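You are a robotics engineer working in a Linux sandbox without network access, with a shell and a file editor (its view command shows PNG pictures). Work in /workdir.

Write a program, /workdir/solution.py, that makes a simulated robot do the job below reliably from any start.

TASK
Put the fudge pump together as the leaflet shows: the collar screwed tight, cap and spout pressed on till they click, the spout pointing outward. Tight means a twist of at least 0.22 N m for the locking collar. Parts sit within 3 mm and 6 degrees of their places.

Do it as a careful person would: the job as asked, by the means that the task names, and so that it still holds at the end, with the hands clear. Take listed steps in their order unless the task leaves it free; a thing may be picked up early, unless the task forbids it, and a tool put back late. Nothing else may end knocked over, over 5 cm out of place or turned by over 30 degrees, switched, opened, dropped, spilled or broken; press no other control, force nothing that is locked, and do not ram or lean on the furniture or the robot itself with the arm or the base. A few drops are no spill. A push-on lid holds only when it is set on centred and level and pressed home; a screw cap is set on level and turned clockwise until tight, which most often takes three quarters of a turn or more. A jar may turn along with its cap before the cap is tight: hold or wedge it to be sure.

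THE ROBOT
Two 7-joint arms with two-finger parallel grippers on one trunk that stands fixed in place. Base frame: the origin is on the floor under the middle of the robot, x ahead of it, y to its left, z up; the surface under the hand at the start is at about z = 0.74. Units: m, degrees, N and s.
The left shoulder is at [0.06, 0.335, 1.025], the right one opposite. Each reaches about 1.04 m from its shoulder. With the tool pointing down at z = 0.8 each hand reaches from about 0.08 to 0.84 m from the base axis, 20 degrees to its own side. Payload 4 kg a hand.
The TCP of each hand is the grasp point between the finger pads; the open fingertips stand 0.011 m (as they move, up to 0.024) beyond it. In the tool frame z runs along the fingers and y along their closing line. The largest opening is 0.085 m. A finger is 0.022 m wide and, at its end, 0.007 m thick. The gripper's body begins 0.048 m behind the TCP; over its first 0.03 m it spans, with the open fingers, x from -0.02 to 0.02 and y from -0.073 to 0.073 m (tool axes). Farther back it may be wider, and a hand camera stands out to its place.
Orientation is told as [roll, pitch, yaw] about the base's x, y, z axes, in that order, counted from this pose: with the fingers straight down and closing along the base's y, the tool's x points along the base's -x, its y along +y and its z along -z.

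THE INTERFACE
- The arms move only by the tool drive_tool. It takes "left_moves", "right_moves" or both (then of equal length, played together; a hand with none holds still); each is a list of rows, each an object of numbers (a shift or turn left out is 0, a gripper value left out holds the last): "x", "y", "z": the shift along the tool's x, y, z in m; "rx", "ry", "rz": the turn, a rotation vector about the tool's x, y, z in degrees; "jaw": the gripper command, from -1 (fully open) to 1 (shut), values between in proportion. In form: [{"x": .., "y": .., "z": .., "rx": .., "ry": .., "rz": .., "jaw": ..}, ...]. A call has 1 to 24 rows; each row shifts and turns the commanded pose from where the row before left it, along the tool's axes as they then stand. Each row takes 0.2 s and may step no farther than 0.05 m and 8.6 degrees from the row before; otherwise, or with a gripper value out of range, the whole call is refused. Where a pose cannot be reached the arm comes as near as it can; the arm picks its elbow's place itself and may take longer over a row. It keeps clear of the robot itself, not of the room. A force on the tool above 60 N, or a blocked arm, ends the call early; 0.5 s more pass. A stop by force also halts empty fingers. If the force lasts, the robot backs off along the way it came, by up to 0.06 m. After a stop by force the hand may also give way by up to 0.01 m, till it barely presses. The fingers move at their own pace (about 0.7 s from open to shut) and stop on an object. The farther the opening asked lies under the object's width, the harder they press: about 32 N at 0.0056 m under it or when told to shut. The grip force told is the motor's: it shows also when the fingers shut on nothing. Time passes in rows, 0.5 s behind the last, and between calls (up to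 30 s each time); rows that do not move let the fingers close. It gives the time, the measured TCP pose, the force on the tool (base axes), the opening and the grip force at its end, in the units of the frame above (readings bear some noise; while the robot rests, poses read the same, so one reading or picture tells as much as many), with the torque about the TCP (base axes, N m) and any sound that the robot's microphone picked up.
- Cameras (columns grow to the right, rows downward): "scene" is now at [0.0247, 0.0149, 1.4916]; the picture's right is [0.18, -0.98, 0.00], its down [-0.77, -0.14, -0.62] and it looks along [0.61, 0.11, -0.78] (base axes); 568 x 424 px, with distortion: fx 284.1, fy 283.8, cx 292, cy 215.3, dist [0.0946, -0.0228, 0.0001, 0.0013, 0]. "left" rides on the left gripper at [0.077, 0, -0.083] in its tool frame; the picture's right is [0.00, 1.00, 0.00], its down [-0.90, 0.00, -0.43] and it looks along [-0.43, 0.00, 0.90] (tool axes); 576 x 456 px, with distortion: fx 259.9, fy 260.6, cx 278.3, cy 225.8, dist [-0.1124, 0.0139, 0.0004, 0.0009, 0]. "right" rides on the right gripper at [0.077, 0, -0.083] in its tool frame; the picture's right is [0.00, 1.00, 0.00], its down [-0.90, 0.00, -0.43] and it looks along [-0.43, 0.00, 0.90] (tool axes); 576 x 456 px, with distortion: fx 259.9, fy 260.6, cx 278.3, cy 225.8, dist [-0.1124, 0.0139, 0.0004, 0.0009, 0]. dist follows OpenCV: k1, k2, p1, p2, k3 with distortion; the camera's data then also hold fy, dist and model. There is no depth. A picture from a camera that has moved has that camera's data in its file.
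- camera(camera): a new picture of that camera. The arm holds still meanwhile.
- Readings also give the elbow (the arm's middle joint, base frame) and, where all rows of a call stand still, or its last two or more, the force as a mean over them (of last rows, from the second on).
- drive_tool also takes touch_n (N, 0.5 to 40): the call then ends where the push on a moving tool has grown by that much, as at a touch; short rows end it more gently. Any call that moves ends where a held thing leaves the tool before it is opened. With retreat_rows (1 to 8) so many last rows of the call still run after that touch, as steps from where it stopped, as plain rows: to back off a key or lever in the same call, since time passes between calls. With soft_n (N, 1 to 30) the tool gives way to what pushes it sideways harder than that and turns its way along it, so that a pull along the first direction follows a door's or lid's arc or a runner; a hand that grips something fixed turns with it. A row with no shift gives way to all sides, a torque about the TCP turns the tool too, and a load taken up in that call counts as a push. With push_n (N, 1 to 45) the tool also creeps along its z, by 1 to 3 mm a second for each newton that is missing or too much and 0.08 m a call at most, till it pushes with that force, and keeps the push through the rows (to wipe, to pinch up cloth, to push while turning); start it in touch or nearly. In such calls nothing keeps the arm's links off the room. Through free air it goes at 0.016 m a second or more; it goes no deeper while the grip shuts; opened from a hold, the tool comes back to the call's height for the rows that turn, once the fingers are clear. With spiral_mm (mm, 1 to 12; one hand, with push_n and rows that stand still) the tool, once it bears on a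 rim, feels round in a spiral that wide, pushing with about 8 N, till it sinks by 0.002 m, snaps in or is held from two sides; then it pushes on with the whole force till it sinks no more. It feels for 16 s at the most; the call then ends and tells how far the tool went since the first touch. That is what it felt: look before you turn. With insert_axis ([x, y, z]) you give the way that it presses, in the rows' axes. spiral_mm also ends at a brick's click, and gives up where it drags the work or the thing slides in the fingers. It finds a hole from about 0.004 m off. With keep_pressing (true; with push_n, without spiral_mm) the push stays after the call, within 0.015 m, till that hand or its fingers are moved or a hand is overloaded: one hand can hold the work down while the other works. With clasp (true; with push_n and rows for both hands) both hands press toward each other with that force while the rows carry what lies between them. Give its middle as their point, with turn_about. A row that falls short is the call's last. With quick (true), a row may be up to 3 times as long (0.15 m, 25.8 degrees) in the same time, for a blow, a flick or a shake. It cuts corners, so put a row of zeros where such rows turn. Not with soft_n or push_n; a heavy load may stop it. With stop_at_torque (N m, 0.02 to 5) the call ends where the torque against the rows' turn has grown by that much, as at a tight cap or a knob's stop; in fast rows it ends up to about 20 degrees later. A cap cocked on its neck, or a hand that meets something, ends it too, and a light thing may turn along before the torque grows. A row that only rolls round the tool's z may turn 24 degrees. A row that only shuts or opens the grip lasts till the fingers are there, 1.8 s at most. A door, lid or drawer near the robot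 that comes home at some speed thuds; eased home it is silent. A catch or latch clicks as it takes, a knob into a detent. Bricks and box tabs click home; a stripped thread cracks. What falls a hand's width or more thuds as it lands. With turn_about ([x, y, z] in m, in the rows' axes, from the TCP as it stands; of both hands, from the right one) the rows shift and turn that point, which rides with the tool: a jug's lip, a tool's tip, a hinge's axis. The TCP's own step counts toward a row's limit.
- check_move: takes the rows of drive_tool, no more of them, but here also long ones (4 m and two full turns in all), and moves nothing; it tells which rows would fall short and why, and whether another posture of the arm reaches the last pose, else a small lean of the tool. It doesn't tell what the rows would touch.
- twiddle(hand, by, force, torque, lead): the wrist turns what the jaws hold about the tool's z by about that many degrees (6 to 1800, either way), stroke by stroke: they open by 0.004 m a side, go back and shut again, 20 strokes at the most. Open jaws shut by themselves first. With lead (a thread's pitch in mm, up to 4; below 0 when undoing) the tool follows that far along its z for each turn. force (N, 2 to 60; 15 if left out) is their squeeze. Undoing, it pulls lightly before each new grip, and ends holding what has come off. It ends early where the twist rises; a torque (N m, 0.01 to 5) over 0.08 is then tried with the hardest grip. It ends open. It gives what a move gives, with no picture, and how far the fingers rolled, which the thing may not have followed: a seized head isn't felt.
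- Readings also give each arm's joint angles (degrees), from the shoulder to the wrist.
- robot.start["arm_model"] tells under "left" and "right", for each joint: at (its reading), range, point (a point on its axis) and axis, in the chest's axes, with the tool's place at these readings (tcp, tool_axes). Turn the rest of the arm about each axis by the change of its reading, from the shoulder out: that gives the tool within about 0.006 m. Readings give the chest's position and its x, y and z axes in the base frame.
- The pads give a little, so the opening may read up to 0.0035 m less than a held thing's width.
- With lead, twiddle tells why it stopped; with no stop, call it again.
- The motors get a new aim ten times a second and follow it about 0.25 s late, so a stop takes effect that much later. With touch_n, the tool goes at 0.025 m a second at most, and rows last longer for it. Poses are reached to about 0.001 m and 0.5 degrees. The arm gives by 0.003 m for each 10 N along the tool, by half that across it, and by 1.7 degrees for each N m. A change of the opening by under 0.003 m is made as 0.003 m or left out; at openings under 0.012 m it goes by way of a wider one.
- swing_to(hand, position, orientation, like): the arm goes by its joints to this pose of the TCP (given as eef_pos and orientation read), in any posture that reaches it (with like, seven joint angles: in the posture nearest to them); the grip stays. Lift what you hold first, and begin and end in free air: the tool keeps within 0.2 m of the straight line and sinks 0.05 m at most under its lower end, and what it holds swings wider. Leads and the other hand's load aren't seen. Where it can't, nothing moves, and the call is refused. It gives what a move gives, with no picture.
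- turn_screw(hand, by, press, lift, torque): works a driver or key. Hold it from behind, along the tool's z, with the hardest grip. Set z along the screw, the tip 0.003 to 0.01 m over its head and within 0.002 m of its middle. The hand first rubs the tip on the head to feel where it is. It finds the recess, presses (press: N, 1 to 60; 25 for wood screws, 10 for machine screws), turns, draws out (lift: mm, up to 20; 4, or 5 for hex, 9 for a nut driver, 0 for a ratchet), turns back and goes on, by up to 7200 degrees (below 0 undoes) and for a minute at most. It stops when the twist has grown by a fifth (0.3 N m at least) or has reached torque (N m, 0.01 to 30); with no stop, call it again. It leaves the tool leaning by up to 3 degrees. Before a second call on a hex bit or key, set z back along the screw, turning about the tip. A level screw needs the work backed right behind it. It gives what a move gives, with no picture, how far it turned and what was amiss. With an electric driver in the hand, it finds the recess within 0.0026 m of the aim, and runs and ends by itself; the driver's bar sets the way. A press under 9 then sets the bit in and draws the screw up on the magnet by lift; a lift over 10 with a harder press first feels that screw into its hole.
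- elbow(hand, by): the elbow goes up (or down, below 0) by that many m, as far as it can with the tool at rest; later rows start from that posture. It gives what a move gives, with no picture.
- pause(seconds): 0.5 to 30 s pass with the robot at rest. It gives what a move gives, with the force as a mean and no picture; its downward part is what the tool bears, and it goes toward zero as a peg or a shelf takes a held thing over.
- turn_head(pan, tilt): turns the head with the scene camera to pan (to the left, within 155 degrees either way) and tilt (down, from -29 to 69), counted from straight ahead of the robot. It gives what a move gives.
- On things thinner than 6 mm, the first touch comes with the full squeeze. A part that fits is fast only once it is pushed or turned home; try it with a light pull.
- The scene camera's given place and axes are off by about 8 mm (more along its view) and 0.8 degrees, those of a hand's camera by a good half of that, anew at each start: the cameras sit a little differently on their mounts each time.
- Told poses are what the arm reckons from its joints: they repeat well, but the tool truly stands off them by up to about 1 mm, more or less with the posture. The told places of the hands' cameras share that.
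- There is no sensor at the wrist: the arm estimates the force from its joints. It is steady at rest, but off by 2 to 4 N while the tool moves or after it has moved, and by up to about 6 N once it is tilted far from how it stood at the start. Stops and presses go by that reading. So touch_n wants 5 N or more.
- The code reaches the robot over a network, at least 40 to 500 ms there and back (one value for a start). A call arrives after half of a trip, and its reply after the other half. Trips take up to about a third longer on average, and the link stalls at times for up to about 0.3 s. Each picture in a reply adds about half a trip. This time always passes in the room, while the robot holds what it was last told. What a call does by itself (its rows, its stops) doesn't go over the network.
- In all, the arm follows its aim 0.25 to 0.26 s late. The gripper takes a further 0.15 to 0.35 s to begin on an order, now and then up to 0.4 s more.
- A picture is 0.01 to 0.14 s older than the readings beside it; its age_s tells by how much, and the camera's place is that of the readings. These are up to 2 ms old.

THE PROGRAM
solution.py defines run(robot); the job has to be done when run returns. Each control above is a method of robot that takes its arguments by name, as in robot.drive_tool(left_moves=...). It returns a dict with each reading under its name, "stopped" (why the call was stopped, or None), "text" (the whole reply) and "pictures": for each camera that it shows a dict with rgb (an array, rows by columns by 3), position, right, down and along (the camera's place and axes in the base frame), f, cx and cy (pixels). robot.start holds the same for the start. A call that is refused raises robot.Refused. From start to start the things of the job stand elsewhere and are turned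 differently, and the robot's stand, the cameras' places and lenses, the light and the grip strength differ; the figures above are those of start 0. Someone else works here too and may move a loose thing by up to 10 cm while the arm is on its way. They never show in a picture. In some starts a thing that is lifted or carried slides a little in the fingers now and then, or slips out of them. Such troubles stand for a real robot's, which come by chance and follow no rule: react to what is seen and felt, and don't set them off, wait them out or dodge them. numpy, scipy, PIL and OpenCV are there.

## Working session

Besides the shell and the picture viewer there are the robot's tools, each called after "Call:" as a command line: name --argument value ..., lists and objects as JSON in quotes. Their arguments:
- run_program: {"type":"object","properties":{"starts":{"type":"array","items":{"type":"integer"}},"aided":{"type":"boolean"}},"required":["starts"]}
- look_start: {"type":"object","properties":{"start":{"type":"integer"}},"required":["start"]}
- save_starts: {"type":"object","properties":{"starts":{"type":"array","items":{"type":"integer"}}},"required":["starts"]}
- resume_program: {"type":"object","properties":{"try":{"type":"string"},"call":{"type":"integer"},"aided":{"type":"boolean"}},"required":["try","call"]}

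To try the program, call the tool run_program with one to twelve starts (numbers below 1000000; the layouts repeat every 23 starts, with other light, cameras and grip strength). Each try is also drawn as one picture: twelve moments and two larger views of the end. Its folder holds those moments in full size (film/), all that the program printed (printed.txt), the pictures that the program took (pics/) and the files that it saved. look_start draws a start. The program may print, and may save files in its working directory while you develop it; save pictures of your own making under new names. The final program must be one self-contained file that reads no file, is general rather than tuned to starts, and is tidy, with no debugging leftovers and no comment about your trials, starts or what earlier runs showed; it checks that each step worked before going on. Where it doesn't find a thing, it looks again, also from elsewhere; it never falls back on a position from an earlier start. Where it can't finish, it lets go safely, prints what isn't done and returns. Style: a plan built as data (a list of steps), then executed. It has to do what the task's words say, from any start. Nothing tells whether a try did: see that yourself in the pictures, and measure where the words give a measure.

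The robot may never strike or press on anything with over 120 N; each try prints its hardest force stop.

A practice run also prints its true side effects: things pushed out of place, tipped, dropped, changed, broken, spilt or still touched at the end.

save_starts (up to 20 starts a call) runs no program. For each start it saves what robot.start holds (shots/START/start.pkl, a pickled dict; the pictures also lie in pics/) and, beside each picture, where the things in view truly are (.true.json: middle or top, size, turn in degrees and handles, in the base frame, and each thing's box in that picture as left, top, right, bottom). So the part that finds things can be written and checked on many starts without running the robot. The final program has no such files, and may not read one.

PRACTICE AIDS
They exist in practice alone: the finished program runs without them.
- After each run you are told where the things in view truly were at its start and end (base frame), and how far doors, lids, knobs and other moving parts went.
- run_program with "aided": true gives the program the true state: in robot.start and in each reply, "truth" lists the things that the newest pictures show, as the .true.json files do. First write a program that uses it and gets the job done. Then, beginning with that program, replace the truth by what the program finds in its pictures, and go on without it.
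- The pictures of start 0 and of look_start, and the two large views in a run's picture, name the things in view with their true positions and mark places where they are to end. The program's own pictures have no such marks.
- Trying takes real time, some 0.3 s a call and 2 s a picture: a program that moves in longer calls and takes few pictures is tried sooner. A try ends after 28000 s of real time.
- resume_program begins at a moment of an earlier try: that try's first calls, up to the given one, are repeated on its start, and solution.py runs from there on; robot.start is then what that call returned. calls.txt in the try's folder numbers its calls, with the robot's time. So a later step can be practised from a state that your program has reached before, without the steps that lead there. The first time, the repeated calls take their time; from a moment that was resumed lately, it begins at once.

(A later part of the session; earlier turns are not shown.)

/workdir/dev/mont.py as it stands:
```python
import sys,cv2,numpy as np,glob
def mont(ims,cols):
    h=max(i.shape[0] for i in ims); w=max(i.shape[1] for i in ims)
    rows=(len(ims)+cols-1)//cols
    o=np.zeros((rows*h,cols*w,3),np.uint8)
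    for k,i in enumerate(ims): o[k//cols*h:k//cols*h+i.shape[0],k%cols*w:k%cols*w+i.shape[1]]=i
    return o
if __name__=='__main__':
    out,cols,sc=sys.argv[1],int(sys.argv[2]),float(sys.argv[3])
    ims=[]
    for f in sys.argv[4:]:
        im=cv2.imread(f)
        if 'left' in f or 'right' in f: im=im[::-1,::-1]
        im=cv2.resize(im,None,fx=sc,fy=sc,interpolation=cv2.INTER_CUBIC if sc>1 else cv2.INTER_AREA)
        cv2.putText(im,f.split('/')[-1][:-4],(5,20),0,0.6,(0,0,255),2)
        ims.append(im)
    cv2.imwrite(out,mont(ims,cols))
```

```bash
cd /workdir && cat src/50_job.py src/60_plan.py
```

```text
# ---------------------------------------------------------------- doing the job

@dataclass(frozen=True)
class Seat:
    """Where a part goes, in the frame of the pump's body; in mm and degrees."""
    x: float
    home: float                 # height of its foot in the finished pump
    mouths: tuple               # heights at which it has to be threaded in or on
    let_go: float = None        # height at which the hand leaves it, if not at home
    drops: bool = False         # it falls from there
    click: float = 0            # force that presses it home, in N
    yaws: tuple = tuple(range(0, 360, 15))
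    yaw_cost: float = 0

    @property
    def end(self):
        return self.home if self.let_go is None else self.let_go

    def pose(self, pump, height, yaw=0):
        return pump.pose @ shift(np.array([self.x, 0, height]) * MM) @ spin(yaw)

    def goal(self, pump):
        yaws = np.array(self.yaws, float)
        return Goal(self.pose(pump, self.end, yaws), self.yaw_cost * np.abs(yaws),
                    (self.mouths[0] - self.end) * MM + HOVER)


@dataclass
class Goal:
    """Poses that will do for a part, their costs, and from how far above it comes down."""
    poses: np.ndarray
    costs: np.ndarray
    rise: float


HOVER = 14 * MM
TOUCH = 7


class Job:
    def __init__(self, robot, things):
        self.arms = [Arm(robot, "left"), Arm(robot, "right")]
        self.scene = Scene(things)
        self.pump = self.scene.pump
        self.planner = Planner(self.scene, self.arms)
        self.views = []

    # -- getting about

    def travel(self, arm, goal, swivel=0):
        for other in self.arms:
            if other is not arm:
                self.park(other)
        self.move(arm, goal, swivel)

    def move(self, arm, goal, swivel):
        *vias, last = self.planner.route(arm, goal, swivel)
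        for via in vias:
            if min(np.abs(via - arm.joints).max(), np.abs(via - last).max()) > 1:
                arm.swing(via)
        arm.swing(last, goal)
        arm.rest()

    def park(self, arm):
        if not arm.parked:
            self.move(arm, frame(leaning(0, 10), (0.36, 1.4 * arm.shoulder[1], 1.02)), 0)
            arm.parked = True

    def open_wide(self, arm):
        if arm.opening < OPEN - 2 * MM:
            arm.jaw(OPEN)

    # -- looking

    def survey(self):
        """Pictures of the whole table."""
        views = []
        for arm in self.arms:
            shots, side = [], np.sign(arm.shoulder[1])
            stops = [(x, 0.03 + side * y) for y, xs in ((0.13, (0.41, 0.56, 0.71)), (0.39, (0.71, 0.56, 0.41))) for x in xs]
            for x, y in stops:
                tool = frame(leaning(0, 25 if x > 0.7 else 10), (x, y, 0.93 + max(self.pump_top() - 0.86, 0)))
                self.travel(arm, shift(self.planner.whim * 0.01 * X) @ tool)
                self.open_wide(arm)
                shots.append((arm.picture(), arm.pose))
            if arm.mount is MOUNT:
                arm.mount = calibrated_mount([picture for picture, _ in shots])
            views += [View(picture, tool, arm.mount, OPEN) for picture, tool in shots]
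        return views

    def pump_top(self):
        return TABLE + self.pump.shape.skin()[:, 2].max()

    def take_stock(self, *_):
        """Finds the things whose places are not known."""
        views = self.survey()
        for thing in self.scene.things:
            if thing.pose is None:
                self.scene.find(thing, views)
        if self.pump.pose is None:
            raise Setback("the pump's body is not to be seen")

    def look_round(self, thing):
        views = []
        for choice in self.planner.viewpoints(thing.place, thing):
            self.travel(choice.arm, choice.tool, choice.swivel)
            self.open_wide(choice.arm)
            views.append(choice.arm.look())
        if not views:
            raise Setback(f"there is no place from which to look at the {thing.name}")
        self.scene.update(views, [thing])
        self.views = views

    def inspect(self, thing):
        """Finds a thing anew from close by: first where it was, then further off, then anywhere."""
        for _ in range(4):
            if thing.pose is None:
                self.take_stock()
            if thing.pose is None:
                break
            self.look_round(thing)
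            if self.scene.find(thing, self.views, 0.02):
                return
            if not self.scene.find(thing, self.views, 0.15):
                thing.pose = None
        raise Setback(f"the {thing.name} is not to be seen")

    def sight_pump(self, views):
        """Corrects the pump's pose."""
        self.pump.pose[2, 3] = TABLE
        if self.scene.gone(self.pump, views):
            self.scene.find(self.pump, views, 0.13)
            raise Setback("the pump has been moved")
        self.scene.refit(self.pump, views)
        self.pump.pose = levelled(self.pump.pose)

    def sight_load(self, arm, view):
        """Corrects where the held part sits between the fingers."""
        part, pivot, views = arm.load, arm.handle.middle, [view.exclude([])]
        pose = arm.pose @ arm.held
        axes = np.c_[np.cross(arm.pose[:3, 1], pose[:3, 2]), arm.pose[:3, 1], pose[:3, 2]]
        tipping, rolling = 3 * bool(part.tilts) + 0.01, 3 * (not part.round) + 0.01
        slid = climbed(part.shape, pose[None], views, (3, 0.2, 2, 0.2, 2 * tipping, rolling),
                       np.repeat([4, 2.5, 1.5], 4), pivot, axes)[0][0]
        fits = np.array([refined(part.shape, start, views, (1.5, 0.2, 0.7, 0.2, tipping, rolling), pivot, axes)
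                         for start in (pose, slid)])
        part.pose = fits[np.argmax(likeness(part.shape, fits, views, 1.0) * (1.15, 1))]
        arm.held = inverse(arm.pose) @ part.pose

    # -- taking and leaving

    def grasp(self, choice, part, handle):
        """Comes to a handle, looks once more, and shuts the fingers on it."""
        arm, grip = choice.arm, inverse(part.pose) @ choice.tool
        self.travel(arm, backed(choice.tool, STANDOFF + 0.01), choice.swivel)
        arm.jaw(handle.width * MM + SLACK)
        view, before = arm.look(), part.pose
        if self.scene.update([view]):
            raise Setback("something has been moved")
        self.scene.refit(part, self.views + [view])
        tool = unspun(before, part.pose, handle.middle) @ grip
        arm.reach(backed(tool, 0.025))
        if arm.glide(tool, 0.005, touch_n=TOUCH + 1):
            if arm.miss(tool) > 3 * MM:
                raise Setback(f"the fingers met something on the way to the {part.name}")
            arm.glide(raised(arm.pose, 1.5 * MM))
        elif arm.miss(tool) > 0.8 * MM:
            arm.glide(tool)
        arm.jaw(0)
        if abs(arm.opening - handle.width * MM) > 3.5 * MM:
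            raise Setback(f"the fingers did not shut on the {part.name} as they should")
        held = inverse(arm.pose) @ part.pose
        held = unspun(held, frame(aligned(held[:3, 2], unit(held[:3, 2] * (1, 0, 1))) @ held[:3, :3],
                                  held[:3, 3]), handle.middle)
        held[:3, 3] += carry(inverse(arm.pose) @ part.pose, handle.middle[None])[0] * (1, 0, 1) - carry(held, handle.middle[None])[0]
        arm.load, arm.handle, arm.held = part, handle, held
        return arm

    def pick(self, part, goal):
        """Takes a part so that it can be brought to the goal, if need be by way of a free spot on the table."""
        for _ in range(3):
            self.inspect(part)
            direct = self.planner.picking(part, goal())
            found = direct or self.planner.picking(part, self.spots(part))
            if not found:
                raise Setback(f"the {part.name} cannot be grasped where it lies")
            choice, handle, part.pose = found
            arm = self.grasp(choice, part, handle)
            arm.glide(raised(arm.pose, 0.03), 0.01)
            self.check_load(arm)
            if direct:
                return arm
            self.set_down(arm)
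        raise Setback(f"the {part.name} cannot be brought to the pump")

    def check_load(self, arm):
        if abs(arm.opening - arm.handle.width * MM) > 4.5 * MM:
            raise Setback(f"the {arm.load.name} has slipped out of the fingers")

    def spots(self, part):
        """Free places on the table where a part may stand."""
        places = np.array(list(product(np.arange(0.42, 0.7, 0.04), np.arange(-0.36, 0.44, 0.04), [TABLE])))
        room = np.linalg.norm(part.shape.skin()[:, :2], axis=1).max() + 0.03
        columns = places[:, None] + np.outer((room, room + 0.04), Z)
        rims = places[:, None] + room * turn(Z, np.arange(0, 360, 30)) @ X + 0.012 * Z
        points = np.concatenate([columns, rims, (rims + places[:, None] + 0.012 * Z) / 2], 1)
        free = self.scene.clearance(np.dstack([points, np.full(points.shape[:2], 0.011)]), [part]) > 0
        costs = 5 * np.linalg.norm(places[:, :2] - (0.52, self.pump.pose[1, 3]), axis=1) + 10 * ~free
        best = np.argsort(costs)[:6]
        yaws = heading(self.pump.pose[:3, 0]) + np.arange(0, 360, 30)
        poses = shift(places[best])[:, None] @ spin(yaws)
        turned = np.abs(wrapped(np.arange(0, 360, 30))) / 60 * (not part.round)
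        return Goal(poses.reshape(-1, 4, 4), (costs[best, None] + turned).ravel(), 0.04)

    def carry_over(self, arm, goal):
        """Brings the load to where the camera sees the goal; gives the index of the pose chosen."""
        choice = self.planner.placing(arm, arm.load, arm.handle, arm.held, goal)
        if not np.isfinite(choice.cost):
            raise Setback(f"the {arm.load.name} cannot be set down as it sits in the hand")
        self.travel(arm, stood_back(raised(goal.poses[choice.index], goal.rise) @ inverse(arm.held)), choice.swivel)
        self.check_load(arm)
        return choice.index

    def set_down(self, arm):
        goal = self.spots(arm.load)
        pose = goal.poses[self.carry_over(arm, goal)]
        self.sight_load(arm, arm.look())
        arm.reach(raised(pose, goal.rise) @ inverse(arm.held), 2 * MM)
        idle = arm.upthrust()
        arm.glide(raised(pose, -4 * MM) @ inverse(arm.held), 0.003, touch_n=TOUCH)
        self.release(arm, idle)

    def release(self, arm, idle):
        arm.ease(idle)
        part, part.pose = arm.load, arm.pose @ arm.held
        arm.jaw(arm.handle.width * MM + SLACK)
        arm.load = None
        arm.glide(backed(arm.pose, STANDOFF), 0.01)

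    def recover(self):
        """After a setback: notes what the hands still hold, and takes empty hands back from whatever they are at."""
        for arm in self.arms:
            if arm.parked:
                continue
            arm.rest()
            if arm.load:
                arm.load.pose = arm.pose @ arm.held
                if abs(arm.opening - arm.handle.width * MM) <= 4.5 * MM:
                    continue
                arm.load.pose[2, 3], arm.load = TABLE, None
            if self.planner.gaps(arm, arm.joints[None])[0][0] < 0.015 or arm.pose[2, 3] < 0.8:
                arm.jaw(min(arm.opening + SLACK, OPEN))
                arm.glide(backed(arm.pose, STANDOFF), 0.01)

    # -- the steps

    def holder(self, part, seat):
        for arm in self.arms:
            if arm.load is part:
                return arm
        return self.pick(part, lambda: seat.goal(self.pump))

    def thread(self, arm, seat):
        """Lowers the load onto its seat; gives how far it stands above it, and the upthrust in free air."""
        part = arm.load
        yaw = seat.yaws[self.carry_over(arm, seat.goal(self.pump))]
        view = arm.look()
        self.sight_load(arm, view)
        if len(seat.mouths) == 1:
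            self.sight_pump([view])
        for mouth in seat.mouths:
            offset = self.rod_offset(view) if mouth == ROD_TOP and len(seat.mouths) == 1 else np.zeros(3)
            arm.reach(shift(offset) @ seat.pose(self.pump, mouth + 9, yaw) @ inverse(arm.held))
            self.check_load(arm)
            above = arm.look()
            self.sight_load(arm, above)
            if mouth != seat.mouths[0]:
                self.pump.pose = levelled(refined(self.pump.shape, self.pump.pose, [above.exclude([])],
                                                  (1, 1, 0.2, 0.01, 0.01, 1), self.pump.pivot))
            arm.reach(shift(offset) @ seat.pose(self.pump, mouth + 4, yaw) @ inverse(arm.held), 0.4 * MM)
        idle, end = arm.upthrust(), seat.pose(self.pump, seat.end, yaw) @ inverse(arm.held)
        arm.glide(end if seat.drops else raised(end, -5 * MM), 0.003, touch_n=TOUCH)
        if arm.pose[2, 3] - end[2, 3] > 3 * MM and part.round:
            arm.feel()
        if seat.click and arm.pose[2, 3] - end[2, 3] < 5 * MM:
            arm.glide(raised(arm.pose, -seat.click * MM), 0.0015, touch_n=seat.click)
        return arm.pose[2, 3] - end[2, 3], idle

    def rod_offset(self, view):
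        """How far the top of the plunger's rod stands beside the barrel's axis."""
        top = self.pump.pose @ shift(np.array([BARREL, 0, ROD_TOP]) * MM)
        fit = climbed(ROD, top[None], [view], (1.5, 1.5, 0, 0, 0, 0), (2, 2, 1.5, 1, 1), np.zeros(3))[0][0]
        return (refined(ROD, fit, [view], (1, 1, 0.2, 0.5, 0.5, 0.01), np.zeros(3)) - top)[:3, 3] * (1, 1, 0)

    def put(self, part, seat, arm=None):
        """Sets a part on its seat and leaves it there."""
        arm = arm or self.holder(part, seat)
        arm.sounds = ""
        short, idle = self.thread(arm, seat)
        if short > 3 * MM or seat.click and not arm.sounds:
            arm.ease(idle)
            arm.glide(raised(arm.pose, seat.goal(self.pump).rise - short), 0.008)
            raise Setback(f"the {part.name} stopped {short / MM:.1f} mm short of its seat")
        self.release(arm, idle)
        return arm

    def join(self, part, seat):
        """From now on the part counts as a piece of the pump."""
        if not seat.drops:
            self.pump.shape = Shape().join(self.pump.shape, np.eye(4)).join(
                part.shape, shift(np.array([seat.x, 0, seat.home]) * MM))
        self.scene.things.remove(part)

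    def fit(self, part, seat):
        self.put(part, seat)
        self.join(part, seat)

    def drop_ball(self, ball, seats):
        """The fingers tell which of the two balls it is."""
        arm = self.holder(ball, seats[0])
        seat = seats[int(arm.opening < ball.handles[0].width * MM)]
        self.put(ball, seat, arm)
        self.join(ball, seat)

    def tighten(self, collar, seat):
        """Screws the collar down, bearing on it so that the body cannot turn along."""
        handle, stroke = collar.handles[0], 120
        opening, yaws = handle.width * MM + 6 * MM, np.arange(0.0, 360, 15)
        grip = backed(frame(leaning(0, 0), (handle.span[0] + 1) * MM * Z), fingertip(opening))
        stations = [seat.pose(self.pump, seat.end, yaws - turned) @ grip for turned in (0, stroke / 2, stroke)]
        costs = self.planner.crowding(stations[0], opening, [collar])
        choice = cheapest([option for arm in self.arms
                           for option in self.planner.options(arm, [raised(stations[0], 0.025), *stations], costs)])
        if not np.isfinite(choice.cost):
            raise Setback("the collar cannot be reached from above")
        arm, height = choice.arm, seat.end
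        self.travel(arm, choice.tool, choice.swivel)
        self.sight_pump([arm.look()])
        arm.jaw(opening)
        idle, stops = arm.upthrust(), 0
        for _ in range(18):
            tool = seat.pose(self.pump, height, yaws[choice.index]) @ grip
            arm.reach(tool)
            arm.jaw(0)
            if abs(arm.opening - handle.width * MM) > 3.5 * MM:
                raise Setback("the fingers did not shut on the collar")
            stop = arm.orbit(seat.pose(self.pump, 0)[:3, 3], -stroke, 5.1, push_n=20, stop_at_torque=0.3)
            height += (arm.pose[2, 3] - tool[2, 3]) / MM
            arm.ease(idle)
            arm.jaw(opening)
            stops = stops + 1 if stop else 0
            if stops == 2:
                break
            height = min(height, seat.end)
        arm.glide(raised(arm.pose, 0.025), 0.01)
        if stops < 2:
            raise Setback("the collar does not come tight")
        self.join(collar, seat)

    def click_spout(self, spout, seat):
        """Turns the spout outward on its tube, and presses it home."""
        for _ in range(3):
            self.look_round(spout)
            self.sight_pump(self.views)
            centre = seat.pose(self.pump, seat.end)
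            starts = unspun(spout.pose, centre, np.zeros(3)) @ spin(np.arange(-30.0, 31, 10))
            fits, scores = climbed(spout.shape, starts, self.scene.only(spout, self.views), (1, 1, 1, 0, 0, 4),
                                   np.repeat([2.5, 1.5, 1], 3), np.zeros(3))
            if scores.max() < spout.sure:
                raise Setback("the spout is not on its tube")
            off = wrapped(heading(fits[scores.argmax()][:3, 0]) - heading(centre[:3, 0]))
            spout.pose = centre @ spin(off)
            along, side, lean = np.array(list(product((7, 20, 32), (0, 180), (0, 15, 30, -15)))).T
            grips = backed(frame(leaning(side, lean), np.c_[along, 0 * along, 0 * along + 57] * MM), 0.013)
            stations = [centre @ spin(off * share) @ grips for share in (1, 0.5, 0)]
            costs = (along > 7) * 5 + np.abs(lean) / 15 + sum(
                self.planner.crowding(station, 12 * MM + SLACK, [spout]) for station in stations)
            choice = cheapest([option for arm in self.arms for option in self.planner.options(
                arm, [backed(stations[0], STANDOFF), *stations], costs)])
            if not np.isfinite(choice.cost):
                raise Setback("the spout cannot be reached from above")
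            arm, tool = choice.arm, stations[0][choice.index]
            self.travel(arm, choice.tool, choice.swivel)
            arm.jaw(12 * MM + SLACK)
            arm.reach(tool, step=0.006, touch_n=TOUCH + 3)
            idle = arm.upthrust()
            arm.jaw(0)
            if abs(arm.opening - 12 * MM) > 3 * MM:
                raise Setback("the fingers did not shut on the spout")
            arm.orbit(centre[:3, 3], -off)
            arm.sounds = ""
            if along[choice.index] == 7:
                arm.glide(raised(arm.pose, -0.035), 0.0015, touch_n=30)
                arm.ease(idle)
            clicked = bool(arm.sounds)
            arm.jaw(12 * MM + SLACK)
            arm.glide(backed(arm.pose, STANDOFF), 0.01)
            spout.pose = centre
            if clicked:
                return self.join(spout, seat)
        raise Setback("the spout does not click")

    def stand_clear(self, *_):
        for arm in self.arms:
            if arm.load:
                self.set_down(arm)
        for arm in self.arms:
            self.park(arm)
# ---------------------------------------------------------------- the plan

BARREL, TUBE = -12, 34
NECK_TOP, TUBE_TOP, ROD_TOP = 116, 114, 190
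ROD = Shape(spacing=2).drum(-30, -1.5, 5.8, rims=(1,))


def inventory():
    """The things on the table, in the order in which they are searched for: the plainest to see first."""
    ring = dict(shape=RING, anchor=(0, 0, 7), tilts=(30, 90), sure=0.3, flips=True,
                handles=(Handle(25.7, (0, 14), (1.5, 3, 5), 35),))
    ball = dict(shape=BALL, anchor=(0, 0, 8), grid=2.5, sure=0.35, handles=(Handle(15.8, (6, 9), (1.5, 3, 4.5), 0),))
    return [
        Thing("leaflet", LEAFLET, (20, 0, 40), rolls=120, grid=6, facing=30),
        Thing("small board", SMALL_BOARD, (0, 0, 8), rolls=60, grid=7),
        Thing("large board", LARGE_BOARD, (0, 0, 8), rolls=60, grid=7),
        Thing("body", BODY, (BARREL, 0, NECK_TOP), rolls=24, grid=5),
        Thing("cover", COVER, (-54.5, 0, 12), (9,), rolls=36, grid=5, round=False,
              handles=(Handle(14.8, (3, 19), (5, 7), 12, -54.5, (0, 180)),)),
        Thing("first ring", **ring),
        Thing("second ring", **ring),
        Thing("cap", CAP, (0, 0, 23), (70, 180), sure=0.3, handles=(Handle(37.1, (18, 28), (10, 13), 35),)),
        Thing("collar", COLLAR, (0, 0, 25), (10,), grid=4, handles=(Handle(39.2, (20, 34), (21, 23), 35),)),
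        Thing("plunger", PLUNGER, (0, 0, 9), (96,), handles=(Handle(11.5, (70, 116), (75, 92), 35),)),
        Thing("spout", SPOUT, (0, 0, 10), (98, -98), rolls=45, round=False,
              handles=(Handle(28.8, (1, 21), (3, 6), 82), Handle(11.9, (22, 50), (25,), 82))),
        Thing("spring", SPRING, (0, 0, 25), (90,), rolls=3, sure=0.28, flips=True,
              handles=(Handle(33.1, (25, 50), (30, 34), 35),)),
        Thing("first ball", **ball),
        Thing("second ball", **ball),
    ]


def plan():
    """The leaflet's steps: what is to be done, how, with which part, and where that part goes."""
    valves = (Seat(BARREL, 15, (NECK_TOP,), NECK_TOP + 1, drops=True), Seat(TUBE, 94, (TUBE_TOP,), TUBE_TOP + 1, drops=True))
    collar = Seat(BARREL, 104, (ROD_TOP,), 110)
    spout = Seat(TUBE, 104, (TUBE_TOP,), 105.5, yaws=tuple(range(-105, 106, 15)), yaw_cost=0.01)
    return [
        ("find the parts", Job.take_stock, None, None),
        ("drop one valve ball in", Job.drop_ball, "first ball", valves),
        ("drop the other valve ball in", Job.drop_ball, "second ball", valves),
        ("put the spring in", Job.fit, "spring", Seat(BARREL, 22, (NECK_TOP,), 91, drops=True)),
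        ("put the plunger in", Job.fit, "plunger", Seat(BARREL, 72, (NECK_TOP,))),
        ("put the cover on", Job.fit, "cover", Seat(BARREL + 6.5, 100, (ROD_TOP, NECK_TOP), yaws=(0,))),
        ("set the collar on", Job.put, "collar", collar),
        ("screw the collar tight", Job.tighten, "collar", collar),
        ("put the first ring on", Job.fit, "first ring", Seat(BARREL, 138, (ROD_TOP,))),
        ("put the second ring on", Job.fit, "second ring", Seat(BARREL, 152, (ROD_TOP,))),
        ("press the cap on", Job.fit, "cap", Seat(BARREL, 176, (ROD_TOP,), click=16)),
        ("set the spout on", Job.put, "spout", spout),
        ("turn the spout outward and press it on", Job.click_spout, "spout", spout),
    ]


def attempt(job, step, tries=6):
    """Carries a step out, trying again after setbacks; tells whether it is done."""
    what, action, part, seat = step
    for count in range(tries):
        try:
            job.planner.whim = 0.7 * count
            if count:
                job.recover()
            action(job, job.scene.named.get(part), seat)
            return True
        except Setback as setback:
            print(f"{what}: {setback}")
    return False


def run(robot):
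    job, steps = Job(robot, inventory()), plan()
    while steps and attempt(job, steps[0]):
        steps.pop(0)
    if not attempt(job, ("take the hands away", Job.stand_clear, None, None), 3):
        print("The hands could not be taken away.")
    print("Not done: " + "; ".join(step[0] for step in steps) if steps else "The pump is put together.")
```

```bash
cd /workdir && cat dev/build.py dev/devtail.py dev/load.py dev/par.sh; ls runs
```

```text
import glob,sys,pickle,numpy as np
# build.py [final] | [STOP=..] [TRIES=..] [RESUME=run:step-prefix]
s='\n\n\n'.join(open(f).read().strip('\n') for f in sorted(glob.glob('/workdir/src/*.py')))+'\n'
o=dict(a.split('=',1) for a in sys.argv[1:] if '=' in a)
def stream(f):
    with open(f,'rb') as h:
        while True:
            try: yield pickle.load(h)
            except EOFError: return
if 'final' not in sys.argv:
    R=None
    if 'RESUME' in o:
        run,pre=o['RESUME'].split(':'); R=[x for x in stream(f'/workdir/runs/{run}/states.pkl') if x['step'].startswith(pre)][0]
        R['poses']={k:None if v is None else v.tolist() for k,v in R['poses'].items()}; R['mounts']=[m.tolist() for m in R['mounts']]; print('resume at call',R['n'])
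    s+=open('/workdir/dev/devtail.py').read()+f"\nSTOP={o.get('STOP','')!r}\nTRIES={o.get('TRIES',6)}\nRESUME={R!r}\n"
open('/workdir/solution.py','w').write(s); compile(s,'solution.py','exec'); print(s.count('\n'),'lines')


# ======== development only
import pickle as _pk, time as _tm
np.set_printoptions(precision=1, suppress=True, linewidth=250)
_LOG=[]; _TXT=open('trace.txt','w'); _ST={'step':'','truth':{},'n':0,'job':None}
def _say(*a):
    print(*a,file=_TXT,flush=True)
def _truth(r):
    for t in r.get('truth') or []: _ST['truth'][t['name']]=t
_call=Arm.call
def _c(self,control,**a):
    _ST['n']+=1
    try: s=_call(self,control,**a)
    except Setback as e: _say('  REFUSED',str(e)[:300]); raise
    r=self.reply; h=self.side; m=a.get(h+'_moves'); ex={k:v for k,v in a.items() if k not in(h+'_moves','hand','position','orientation','like','seconds','insert_axis')}
    if control!='pause' or r.get('heard'):
        _say(f"  {_ST['n']} t{r['time']:.0f} {h[0]} {control[:5]}",len(m) if m else '',('jaw' if m and 'jaw' in m[0] else ''),ex or '',self.pose[:3,3]*1000,'F',self.read('contact_force'),'Mz %.2f'%self.read('moment')[2],'w %.1f'%(self.opening*1000),(s or '')[:90],r.get('heard') or '',self.joints.round().astype(int) if control=='swing_to' else '')
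    return s
Arm.call=_c
def _pic(self):
    self.rest(); _ST['n']+=1
    r=self.robot.camera(camera=self.side); p=r['pictures'][self.side]; _truth(r)
    q=dict(p); q['rgb']=cv2.imencode('.png',p['rgb'])[1]
    job=_ST['job']
    e=dict(n=_ST['n'],step=_ST['step'],side=self.side,pic=q,tool=self.pose,mount=self.mount,w=self.opening,truth=r.get('truth'),load=self.load and self.load.name,held=self.held,poses={t.name:None if t.pose is None else t.pose.copy() for t in job.scene.things})
    with open('looks.pkl','ab') as f: _pk.dump(e,f)
    _say(f"  {_ST['n']} picture"); return p
Arm.picture=_pic
_TN={'body':'pump body','cover':'pump cover','cap':'plunger cap','collar':'locking collar','plunger':'pump plunger','spout':'pump spout','spring':'pump spring','small board':'small drying board','large board':'large drying board'}
def _err(th,pose=None):
    pose=th.pose if pose is None else pose
    ts=[t for t in _ST['last'] if t['name']==_TN.get(th.name) or ('ball' in th.name and 'ball' in t['name']) or (th.name.endswith(' ring') and 'portion' in t['name'])] if _ST.get('last') else []
    if pose is None or not ts: return 'at %s'%(None if pose is None else pose[:3,3]*1000)
    def d(t): return (carry(pose,np.array([(.024,0,.035) if 'spout' in t['name'] else (0,0,.008) if 'ball' in t['name'] else (0,0,t['size'][2]/2)]))[0]-t['centre'])*1000
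    t=min(ts,key=lambda t:np.linalg.norm(d(t)))
    return f"err {d(t)} tilt {tilt(pose):.1f}/{t['tilt']}"+('' if th.round and th.name!='body' else f" yaw {wrapped(heading(pose[:3,0])-t['yaw']):.1f}")
_tr=_truth
def _truth(r):
    if r.get('truth'):
        keep=[t for t in _ST.get('last',[]) if t['name'] not in [u['name'] for u in r['truth']]]
        _ST['last']=r['truth']+keep
_se=searched
def searched(thing,views,area,floor):
    t=_tm.time(); p,s=_se(thing,views,area,floor); _say(f' searched {thing.name} {len(views)}v {np.ptp(area,axis=0)[0]:.2f} score {s:.2f}',_err(thing,p) if p is not None else None,f'{_tm.time()-t:.1f}s'); return p,s
def _wrap(cls,name,after):
    f=getattr(cls,name)
    def g(self,*a,**k):
        t=_tm.time(); r=f(self,*a,**k); x=after(self,r,*a,**k)
        if x: _say(' '+name,x,f'{_tm.time()-t:.1f}s' if cls is Planner else '')
        return r
    setattr(cls,name,g)
_wrap(Scene,'refit',lambda s,r,th,v:f'{th.name} {_err(th)}')
_wrap(Scene,'gone',lambda s,r,th,v:r and th.name)
_wrap(Job,'sight_load',lambda s,r,arm,v:f'{arm.load.name} {_err(arm.load)} like {likeness(arm.load.shape,arm.load.pose[None],[v],1.)[0]:.2f} held {arm.held[:3,3]*1000} {np.degrees(np.arctan2(arm.held[0,2],-arm.held[2,2])):.1f}')
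_wrap(Job,'rod_offset',lambda s,r,v:f"{r*1000} {_err(s.scene.named['plunger'],shift(r/2)@s.pump.pose@shift((-.012,0,.072)))}")
_wrap(Job,'thread',lambda s,r,arm,seat:f'short {r[0]*1000:.1f}')
_wrap(Planner,'picking',lambda s,r,p,g:'NONE' if not r else f'{p.name} {r[0].arm.side} cost {r[0].cost:.1f} swivel {r[0].swivel} w {r[1].width} lean {np.degrees(np.arctan2((inverse(r[0].tool)@r[2])[0,2],-(inverse(r[0].tool)@r[2])[2,2])):.0f} bearing {heading(r[0].tool[:3,0]+r[0].tool[:3,2]):.0f}')
_att=attempt
def attempt(job,step,tries=6):
    _ST['job']=job; _ST['step']=step[0]; _say('==',step[0],_ST['n'])
    with open('states.pkl','ab') as f: _pk.dump(dict(n=_ST['n'],step=step[0],poses={t.name:t.pose for t in job.scene.things},mounts=[a.mount for a in job.arms],parked=[a.parked for a in job.arms]),f)
    if STOP and step[0].startswith(STOP): raise SystemExit
    return _att(job,step,min(tries,TRIES))
_init=Setback.__init__
def _si(self,m): _say(' SETBACK',m[:200]); _init(self,m)
Setback.__init__=_si
_run=run
def run(robot):
    try:
        if RESUME: return _resume(robot)
        _run(robot)
    except SystemExit: pass
def _resume(robot):
    job,steps=Job(robot,inventory()),plan(); st=RESUME; _ST['n']=st['n']
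    while steps[0][0]!=st['step']:
        w,a,p,s=steps.pop(0)
        if p and p not in st['poses'] and job.scene.named[p] in job.scene.things: job.join(job.scene.named[p],s[0] if isinstance(s,tuple) else s)
    for t in job.scene.things: t.pose=None if st['poses'][t.name] is None else np.array(st['poses'][t.name])
    for a,m,p in zip(job.arms,st['mounts'],st['parked']): a.mount=np.array(m); a.parked=p
    while steps and attempt(job,steps[0]): steps.pop(0)
    attempt(job,("take the hands away",Job.stand_clear,None,None),3); print('left',len(steps))
import glob,pickle,time,sys
for f in sorted(glob.glob('/workdir/src/*.py')): exec(compile(open(f).read(),f,'exec'))
np.set_printoptions(precision=2,suppress=True,linewidth=200)
sys.path.insert(0,'/workdir/dev')
from mont import mont
def rpy2R(o): return Rotation.from_euler('xyz',o,degrees=True).as_matrix()@np.diag([-1.,1,-1])
def logviews(run,start,mode='eef'):
    L=[e for e in pickle.load(open(f'/workdir/runs/{run}/log.pkl','rb')) if e[1]!='scene']
    M={}
    for h in('left','right'):
        ps=[e[2] for e in L if e[1]==h and e[4][h+'_gripper_width']>.0845]
        if len(ps)<3: ps=[pickle.load(open(f'/workdir/shots/{start}/start.pkl','rb'))['pictures'][h]]
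        M[h]=calibrated_mount(ps[:8])
    out=[]
    for n,c,p,t,r in L:
        T=frame(rpy2R(r[c+'_orientation']),r[c+'_eef_pos']) if mode=='eef' else frame(np.c_[p['right'],p['down'],p['along']],p['position'])@inverse(MOUNT)
        v=View(p,T,M[c],r[c+'_gripper_width']); v.rgb=p['rgb']; v.truth=t or []; v.side=c; v.w=r[c+'_gripper_width']; out.append(v)
    return out,M
def draw(v,items,X0=None,half=.05,size=420,mask=False):
    im=np.ascontiguousarray(v.rgb[...,::-1]).copy()
    if mask: im[~v.free]=im[~v.free]*.7+np.array([60,0,60])
    if X0 is None: c=v.rgb.shape[1]/2+.5j*v.rgb.shape[0]; s=size/v.rgb.shape[1]; wh=(size,int(v.rgb.shape[0]*s))
    else:
        l=carry(inverse(v.pose),np.array([X0])); c=v.lens.pixels(l)[0]; s=size/2/(half/l[0,2]*260); wh=(size,size)
    o=wh[0]/2+.5j*wh[1]
    im=cv2.warpAffine(im,np.array([[-s,0,o.real+s*c.real],[0,-s,o.imag+s*c.imag]]),wh,flags=cv2.INTER_CUBIC)
    for sh,pose in items:
        rel=inverse(v.pose)@pose; P,_=sh.outline(inverse(rel)[:3,3]); q=v.lens.pixels(carry(rel,P)); q=q[v.at(~v.hand,q)]
        for u in o-s*(q-c): cv2.circle(im,(int(u.real*8),int(u.imag*8)),9,(0,0,255),-1,cv2.LINE_AA,3)
    return im
NAMES={'large valve ball':'BALL','small valve ball':'BALL','pump spring':'SPRING','pump plunger':'PLUNGER','pump cover':'COVER','portion ring':'RING','locking collar':'COLLAR','plunger cap':'CAP','pump spout':'SPOUT','pump body':'BODY','fudge pump leaflet':'LEAFLET','large drying board':'LARGE_BOARD','small drying board':'SMALL_BOARD'}
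def tcentre(t):
    return np.array({'pump spout':(.024,0,.035)}.get(t['name'],(0,0,t['size'][2]/2)))
def tposes(t):
    """candidate poses from a truth entry"""
    c=tcentre(t)
    if t['name']=='fudge pump leaflet':
        R=turn(Z,t['yaw']+90); return frame(R,np.r_[t['centre'][:2],TABLE]-R@(.0965,0,0))[None]
    if t['tilt']<1 or 'ball' in t['name']: R=turn(Z,t['yaw'])[None]
    else:
        R=np.array([turn(turn(Z,a)@X,t['tilt'])@turn(Z,b) for a in range(0,360,6) for b in (range(0,360,6) if t['name'] in('pump spout','pump cover') else [0])])
        if t['name'] in('pump spout','pump cover'): R=R[np.abs(wrapped(heading(R[:,:,0])-t['yaw']))<6]
    return frame(R,np.array(t['centre'])-R@c)
def tfit(t,views):
    sh=globals()[NAMES[t['name']]]; P=tposes(t)
    p=P[np.argmax(likeness(sh,P,views,1.5))] if len(P)>1 else P[0]
    return sh,p
def fscore(sh,pose,views,blur=1.):
    tot=n=0
    for v in views:
        if not hasattr(v,'ev'): v.ev={}
        k=(sh.colour,blur)
        if k not in v.ev: v.ev[k]=v.evidence(sh.colour,blur)
        rel=inverse(v.pose)@pose; P,T=sh.outline(inverse(rel)[:3,3]); px,nm=v.lens.edges(carry(rel,P),T@rel[:3,:3].T)
        f=sampled(v.ev[k],px[None])[0]; n2=nm*nm
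        tot+=(f[:,0]*n2.real+f[:,1]*n2.imag).sum(); n+=f[:,3].sum()
    return tot/(n+1)
def near(V,c,n):
    c=np.array(c)
    d=[np.linalg.norm(v.pose[:3,3]-c) if v.at(v.free,v.lens.pixels(carry(inverse(v.pose),c[None])))[0] and carry(inverse(v.pose),c[None])[0,2]>.03 else 9 for v in V]
    return [V[i] for i in np.argsort(d)[:n] if d[i]<9]
#!/bin/bash
# par.sh script args... : runs the script on halves of the args in two processes
export OMP_NUM_THREADS=1; s=$1; shift; A=("$@"); n=${#A[@]}; h=$(( (n+1)/2 ))
PIC=a python $s ${A[@]:0:$h} > /tmp/par1.txt 2>&1 &
PIC=b python $s ${A[@]:$h} > /tmp/par2.txt 2>&1; wait; cat /tmp/par1.txt /tmp/par2.txt
003_start0
004_start0
005_start0
006_start1
007_start1
008_start1
009_start1
010_start1
011_start1
012_start1
013_start1
014_start1
015_start1
016_start1
017_start0
017_start10
017_start11
017_start12
017_start2
017_start3
017_start4
017_start5
017_start6
017_start7
017_start8
017_start9
```

Call:
run_program --starts '[0,1,2,3,4,5,6,7,8,9,10,11]' --aided true

```text
start 0: the simulator could not run this start; take another

start 1: the program did not end by itself; ended at 74 s after 55 calls; force stops 0; side effects: none; picture: runs/018_start1/film.png
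truly, at the start (base frame, m): large valve ball middle [0.598, -0.004, 0.749], turned -172.0 degrees; pump spring middle [0.779, -0.032, 0.765], turned -163.0 degrees; pump plunger middle [0.535, 0.259, 0.799], turned 71.0 degrees; pump cover middle [0.651, 0.436, 0.765], turned 161.0 degrees; portion ring middle [0.79, 0.049, 0.747], turned 40.0 degrees; portion ring middle [0.532, 0.154, 0.747], turned -98.0 degrees; small valve ball middle [0.503, -0.018, 0.747], turned -33.0 degrees; locking collar middle [0.781, -0.238, 0.757], turned -122.0 degrees; plunger cap middle [0.626, -0.175, 0.764], turned 12.0 degrees; pump spout middle [0.52, -0.084, 0.751], turned -13.0 degrees; large drying board middle [0.675, 0.365, 0.751], turned -87.0 degrees; pump body middle [0.65, 0.088, 0.798], turned -90.0 degrees; small drying board middle [0.65, -0.145, 0.772], turned -90.0 degrees
truly, at the end (base frame, m): pump plunger middle [0.535, 0.259, 0.799], turned 71.0 degrees; pump cover middle [0.651, 0.436, 0.765], turned 161.0 degrees; portion ring middle [0.532, 0.154, 0.747], turned -98.0 degrees; small valve ball middle [0.503, -0.018, 0.747], turned -33.0 degrees; locking collar middle [0.781, -0.238, 0.757], turned -122.0 degrees; plunger cap middle [0.626, -0.175, 0.764], turned 12.0 degrees; pump spout middle [0.52, -0.084, 0.751], turned -13.0 degrees; small drying board middle [0.65, -0.145, 0.772], turned -90.0 degrees; large drying board middle [0.675, 0.365, 0.751], turned -87.0 degrees

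start 2: the simulator could not run this start; take another

start 3: the simulator could not run this start; take another

start 4: the simulator could not run this start; take another

start 5: the program ran to its end; ended at 71 s after 54 calls; force stops 0; side effects: none; picture: runs/018_start5/film.png
truly, at the start (base frame, m): large valve ball middle [0.713, -0.294, 0.749], turned 3.0 degrees; pump spring middle [0.55, 0.364, 0.765], turned -72.0 degrees; pump plunger middle [0.61, 0.309, 0.807], turned -160.0 degrees; pump cover middle [0.727, 0.421, 0.763], turned 167.0 degrees; portion ring middle [0.865, -0.189, 0.747], turned 141.0 degrees; portion ring middle [0.768, -0.184, 0.747], turned -147.0 degrees; small valve ball middle [0.678, -0.269, 0.747], turned -32.0 degrees; locking collar middle [0.783, 0.021, 0.757], turned -10.0 degrees; plunger cap middle [0.559, -0.301, 0.757], turned 58.0 degrees; pump spout middle [0.506, -0.214, 0.751], turned -175.0 degrees; pump body middle [0.65, 0.088, 0.798], turned -90.0 degrees; small drying board middle [0.65, -0.145, 0.772], turned -90.0 degrees
truly, at the end (base frame, m): pump spring middle [0.55, 0.364, 0.765], turned -72.0 degrees; pump plunger middle [0.61, 0.309, 0.807], turned -160.0 degrees; pump cover middle [0.727, 0.421, 0.763], turned 167.0 degrees; portion ring middle [0.865, -0.189, 0.747], turned 141.0 degrees; portion ring middle [0.768, -0.184, 0.747], turned -147.0 degrees; locking collar middle [0.783, 0.021, 0.757], turned -10.0 degrees; plunger cap middle [0.559, -0.301, 0.757], turned 58.0 degrees; pump spout middle [0.506, -0.214, 0.751], turned -175.0 degrees; small drying board middle [0.65, -0.145, 0.772], turned -90.0 degrees

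start 6: the simulator could not run this start; take another

start 7: the simulator could not run this start; take another

start 8: the simulator could not run this start; take another

start 9: the simulator could not run this start; take another

start 10: the simulator could not run this start; take another

start 11: the simulator could not run this start; take another
```

```bash
cd /workdir; ls runs | grep 018; for d in runs/018_start*; do echo $d; ls $d; done 2>/dev/null | head -60; free -m; nproc; cat runs/018_start1/printed.txt; cat runs/018_start1/trace.txt | cut -c1-200; cat runs/018_start5/trace.txt | tail -40 | cut -c1-200
```

```text
018_start0
018_start1
018_start10
018_start11
018_start2
018_start3
018_start4
018_start5
018_start6
018_start7
018_start8
018_start9
runs/018_start0
looks.pkl
pics
printed.txt
solution.py
states.pkl
trace.txt
runs/018_start1
calls.txt
film
film.png
looks.pkl
pics
printed.txt
solution.py
states.pkl
trace.txt
runs/018_start10
looks.pkl
pics
printed.txt
solution.py
states.pkl
trace.txt
runs/018_start11
looks.pkl
pics
printed.txt
solution.py
states.pkl
trace.txt
runs/018_start2
looks.pkl
pics
printed.txt
solution.py
states.pkl
trace.txt
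runs/018_start3
looks.pkl
pics
printed.txt
solution.py
states.pkl
trace.txt
runs/018_start4
looks.pkl
pics
printed.txt
solution.py
states.pkl
trace.txt
runs/018_start5
calls.txt
film
film.png
looks.pkl
pics
printed.txt
solution.py
               total        used        free      shared  buff/cache   available
Mem:            3984         357        3661          13         180        3627
Swap:              0           0           0
2
== find the parts 0
  1 t4 r swing    [ 429.3 -324.2 1027.9] F [-0.6  0.8 -0.3] Mz 0.18 w 85.3   [-20  10 -24 100   4  69  86]
  2 t7 r swing    [ 360.  -470.1 1019.6] F [-1.3  0.5 -0.4] Mz -0.03 w 85.3   [-34  -1  -4 114  -6  59  33]
  4 t13 l swing    [453.5 183.6 936.1] F [ 0.9 -1.7  3.1] Mz 0.18 w 85.3   [ -1  28 -36  98  24  64  52]
  5 t18 l swing    [410.  160.5 930.5] F [0.5 1.  1.2] Mz -0.04 w 85.3   [ 28  14  -2 116   8  42 -35]
  8 picture
  9 t23 l swing    [560.5 160.7 929.7] F [-0.9  0.1  1.4] Mz -0.02 w 85.3   [ 20  29  -1  90   5  51 -24]
  12 picture
  13 t27 l swing    [709.7 159.5 929.7] F [0.8 0.2 2.9] Mz -0.12 w 85.3   [ 19  39   1  77  11  40 -25]
  16 picture
  17 t32 l swing    [709.9 419.8 930.1] F [0.7 0.  2.7] Mz -0.04 w 85.3   [-10  37  -1  82  -7  37  14]
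  20 picture
  21 t36 l swing    [559.9 420.  929.7] F [ 0.3 -0.3  0.9] Mz 0.07 w 85.3   [-11  26   1  96  -4  48  14]
  24 picture
  25 t40 l swing    [410.1 419.9 930.3] F [ 2.2 -1.4  3.1] Mz 0.16 w 85.3   [-16  10   1 121  -5  40  21]
  28 picture
  29 t44 l swing    [ 359.9  468.6 1019.9] F [ 1.3 -0.2  1.3] Mz -0.07 w 85.3   [-24  -1   6 114  -6  59  32]
  31 t48 r swing    [ 435.8 -308.9  977.2] F [-1.4 -0.3 -0.5] Mz 0.18 w 85.3   [ -1   8  -5 112   2  52  -6]
  32 t51 r swing    [409.8 -99.9 929.9] F [ 0.5 -0.3 -1.3] Mz 0.06 w 85.3   [ 36  18  -2 110   9  45 -44]
  35 picture
  36 t55 r swing    [ 560.1 -100.1  929.3] F [-1.8 -0.5  0.3] Mz 0.11 w 85.3   [ 26  32  -1  85   6  54 -31]
  39 picture
  40 t59 r swing    [ 710.3 -100.   929.6] F [-0.5  0.3 -1.5] Mz -0.03 w 85.3   [ 24  42   1  72  13  44 -32]
  43 picture
  44 t64 r swing    [ 710.3 -359.8  930.4] F [-1.3  0.3 -0.6] Mz -0.05 w 85.3   [-4 36 -1 83 -1 36  4]
  47 picture
  48 t67 r swing    [ 559.9 -360.   930.3] F [0.7 0.  0.3] Mz -0.12 w 85.3   [-4 26  0 97  0 47  4]
  51 picture
  52 t72 r swing    [ 409.7 -360.2  930.2] F [0.8 0.  0.5] Mz 0.03 w 85.3   [ -7   8  -1 123  -1  39   7]
  55 picture
 searched leaflet 12v 0.59 score 0.44 at [837.3  56.8 740.9] 1.7s
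 refit leaflet at [837.6  56.1 740.9] 
 searched small board 12v 0.59 score 0.55 err [-0.2 -0.5  0. ] tilt 0.0/0 4.4s
 refit small board err [-0.  -0.2 -1. ] tilt 0.0/0 
 searched large board 12v 0.59 score 0.45 err [-1.1  0.4  0. ] tilt 0.0/0 4.0s
 refit large board err [-1.1  0.3 -0.2] tilt 0.0/0 
 searched body 12v 0.59 score 0.63 err [-0.1  0.7 -0. ] tilt 0.0/0 yaw 0.1 3.6s
 refit body err [-0.3 -0.1 -0.3] tilt 0.0/0 yaw -0.2 
 searched cover 12v 0.59 score 0.66 err [-0.9  0.2  0.6] tilt 0.4/0 yaw -0.7 14.2s
 refit cover err [-1.1  0.1  1. ] tilt 0.5/0 yaw -0.3 
 searched first ring 12v 0.59 score 0.67 err [ 0.4 -0.   0. ] tilt 0.0/0 2.9s
 refit first ring err [ 0.2 -0.2 -0.3] tilt 0.0/0 
 searched second ring 12v 0.59 score 0.63 err [ 258.2 -105.     0. ] tilt 0.0/0 1.7s
 refit second ring err [ 258.1 -104.9   -0. ] tilt 0.0/0 
 searched cap 12v 0.59 score 0.71 err [ 0.  -0.3  0.5] tilt 0.0/0 3.8s
 refit cap err [ 0.  -0.4  0.3] tilt 0.0/0 
 searched collar 12v 0.59 score 0.52 err [-0.4  0.2  0. ] tilt 0.0/0 4.0s
 refit collar err [-0.3  0.4 -0.2] tilt 0.0/0 
 searched plunger 12v 0.59 score 0.55 err [-0.1  1.2 -0. ] tilt 0.0/0 13.1s
 refit plunger err [0.1 1.1 0.1] tilt 0.0/0 
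  34 picture
  35 t53 r swing    [ 560.3 -100.6  929.2] F [-0.8  2.5  1.2] Mz -0.12 w 85.1   [ 27  32   0  85   5  54 -30]
  38 picture
  39 t56 r swing    [ 710.4 -100.   929.3] F [0.3 3.3 2.7] Mz -0.34 w 85.1   [ 24  42   1  71  13  44 -32]
  42 picture
  43 t61 r swing    [ 709.6 -359.8  930.7] F [-0.8  2.3  1. ] Mz -0.19 w 85.1   [-4 36 -1 84 -2 36  5]
  46 picture
  47 t65 r swing    [ 560.2 -360.3  930.3] F [0.1 1.  2.2] Mz -0.24 w 85.1   [-5 26 -1 97 -1 47  5]
  50 picture
  51 t69 r swing    [ 410.  -360.4  930.2] F [0.5 3.2 0.9] Mz -0.17 w 85.1   [ -7   8  -1 123  -1  39   7]
  54 picture
 searched leaflet 12v 0.59 score 0.44 at [835.4  81.6 740.9] 1.4s
 refit leaflet at [836.   81.7 740.9] 
 searched small board 12v 0.59 score 0.56 err [0.1 0.5 0. ] tilt 0.0/0 2.6s
 refit small board err [ 0.3  0.5 -0.3] tilt 0.0/0 
 searched large board 12v 0.59 score 0.47 err [ 0.4 -0.   0. ] tilt 0.0/0 3.7s
 refit large board err [ 0.4  0.3 -0.2] tilt 0.0/0 
 searched body 12v 0.59 score 0.65 err [0.3 0.3 0. ] tilt 0.0/0 yaw 0.4 3.6s
 refit body err [ 0.  -0.   0.2] tilt 0.0/0 yaw -0.1 
 searched cover 12v 0.59 score 0.65 err [ 0.   0.4 -1. ] tilt 10.3/11 yaw -0.8 10.8s
 refit cover err [-0.   0.4 -0.4] tilt 10.6/11 yaw -0.2 
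 searched first ring 12v 0.59 score 0.67 err [0.8 1.2 0. ] tilt 0.0/0 1.9s
 refit first ring err [0.5 1.1 0.2] tilt 0.0/0 
 searched second ring 12v 0.59 score 0.61 err [0.6 0.5 0. ] tilt 0.0/0 1.6s
 refit second ring err [0.2 0.8 0.1] tilt 0.0/0 
 searched cap 12v 0.59 score 0.73 err [ 0.6  0.5 -0.5] tilt 0.0/0 2.9s
 refit cap err [ 0.6  0.5 -0.4] tilt 0.0/0 
 searched collar 12v 0.59 score 0.52 err [0.6 0.1 0. ] tilt 0.0/0 3.3s
 refit collar err [0.6 0.3 0.2] tilt 0.0/0 
 searched plunger 12v 0.59 score 0.58 err [ 0.3 -0.  -0. ] tilt 0.0/0 5.5s
 refit plunger err [ 0.4 -0.2 -0.1] tilt 0.0/0 
 searched spout 12v 0.59 score 0.41 err [ 0.5  0.6 -0.2] tilt 101.5/101 yaw 1.0 16.9s
 refit spout err [ 0.5  1.8 -1.6] tilt 102.5/101 yaw 0.2 
 searched spring 12v 0.59 score 0.56 err [0.6 0.4 0. ] tilt 0.0/0 10.1s
 refit spring err [ 0.8 -0.7 -0.1] tilt 0.0/0 
 searched first ball 12v 0.59 score 0.84 err [-0.1  0.6 -1.2] tilt 0.0/0 4.2s
 refit first ball err [ 0.4  0.7 -1.1] tilt 0.0/0 
 searched second ball 12v 0.59 score 0.74 err [-0.6  1.4  0.8] tilt 0.0/0 137.6s
 refit second ball err [-0.4  2.2  0.7] tilt 0.0/0 
== drop one valve ball in 54
```

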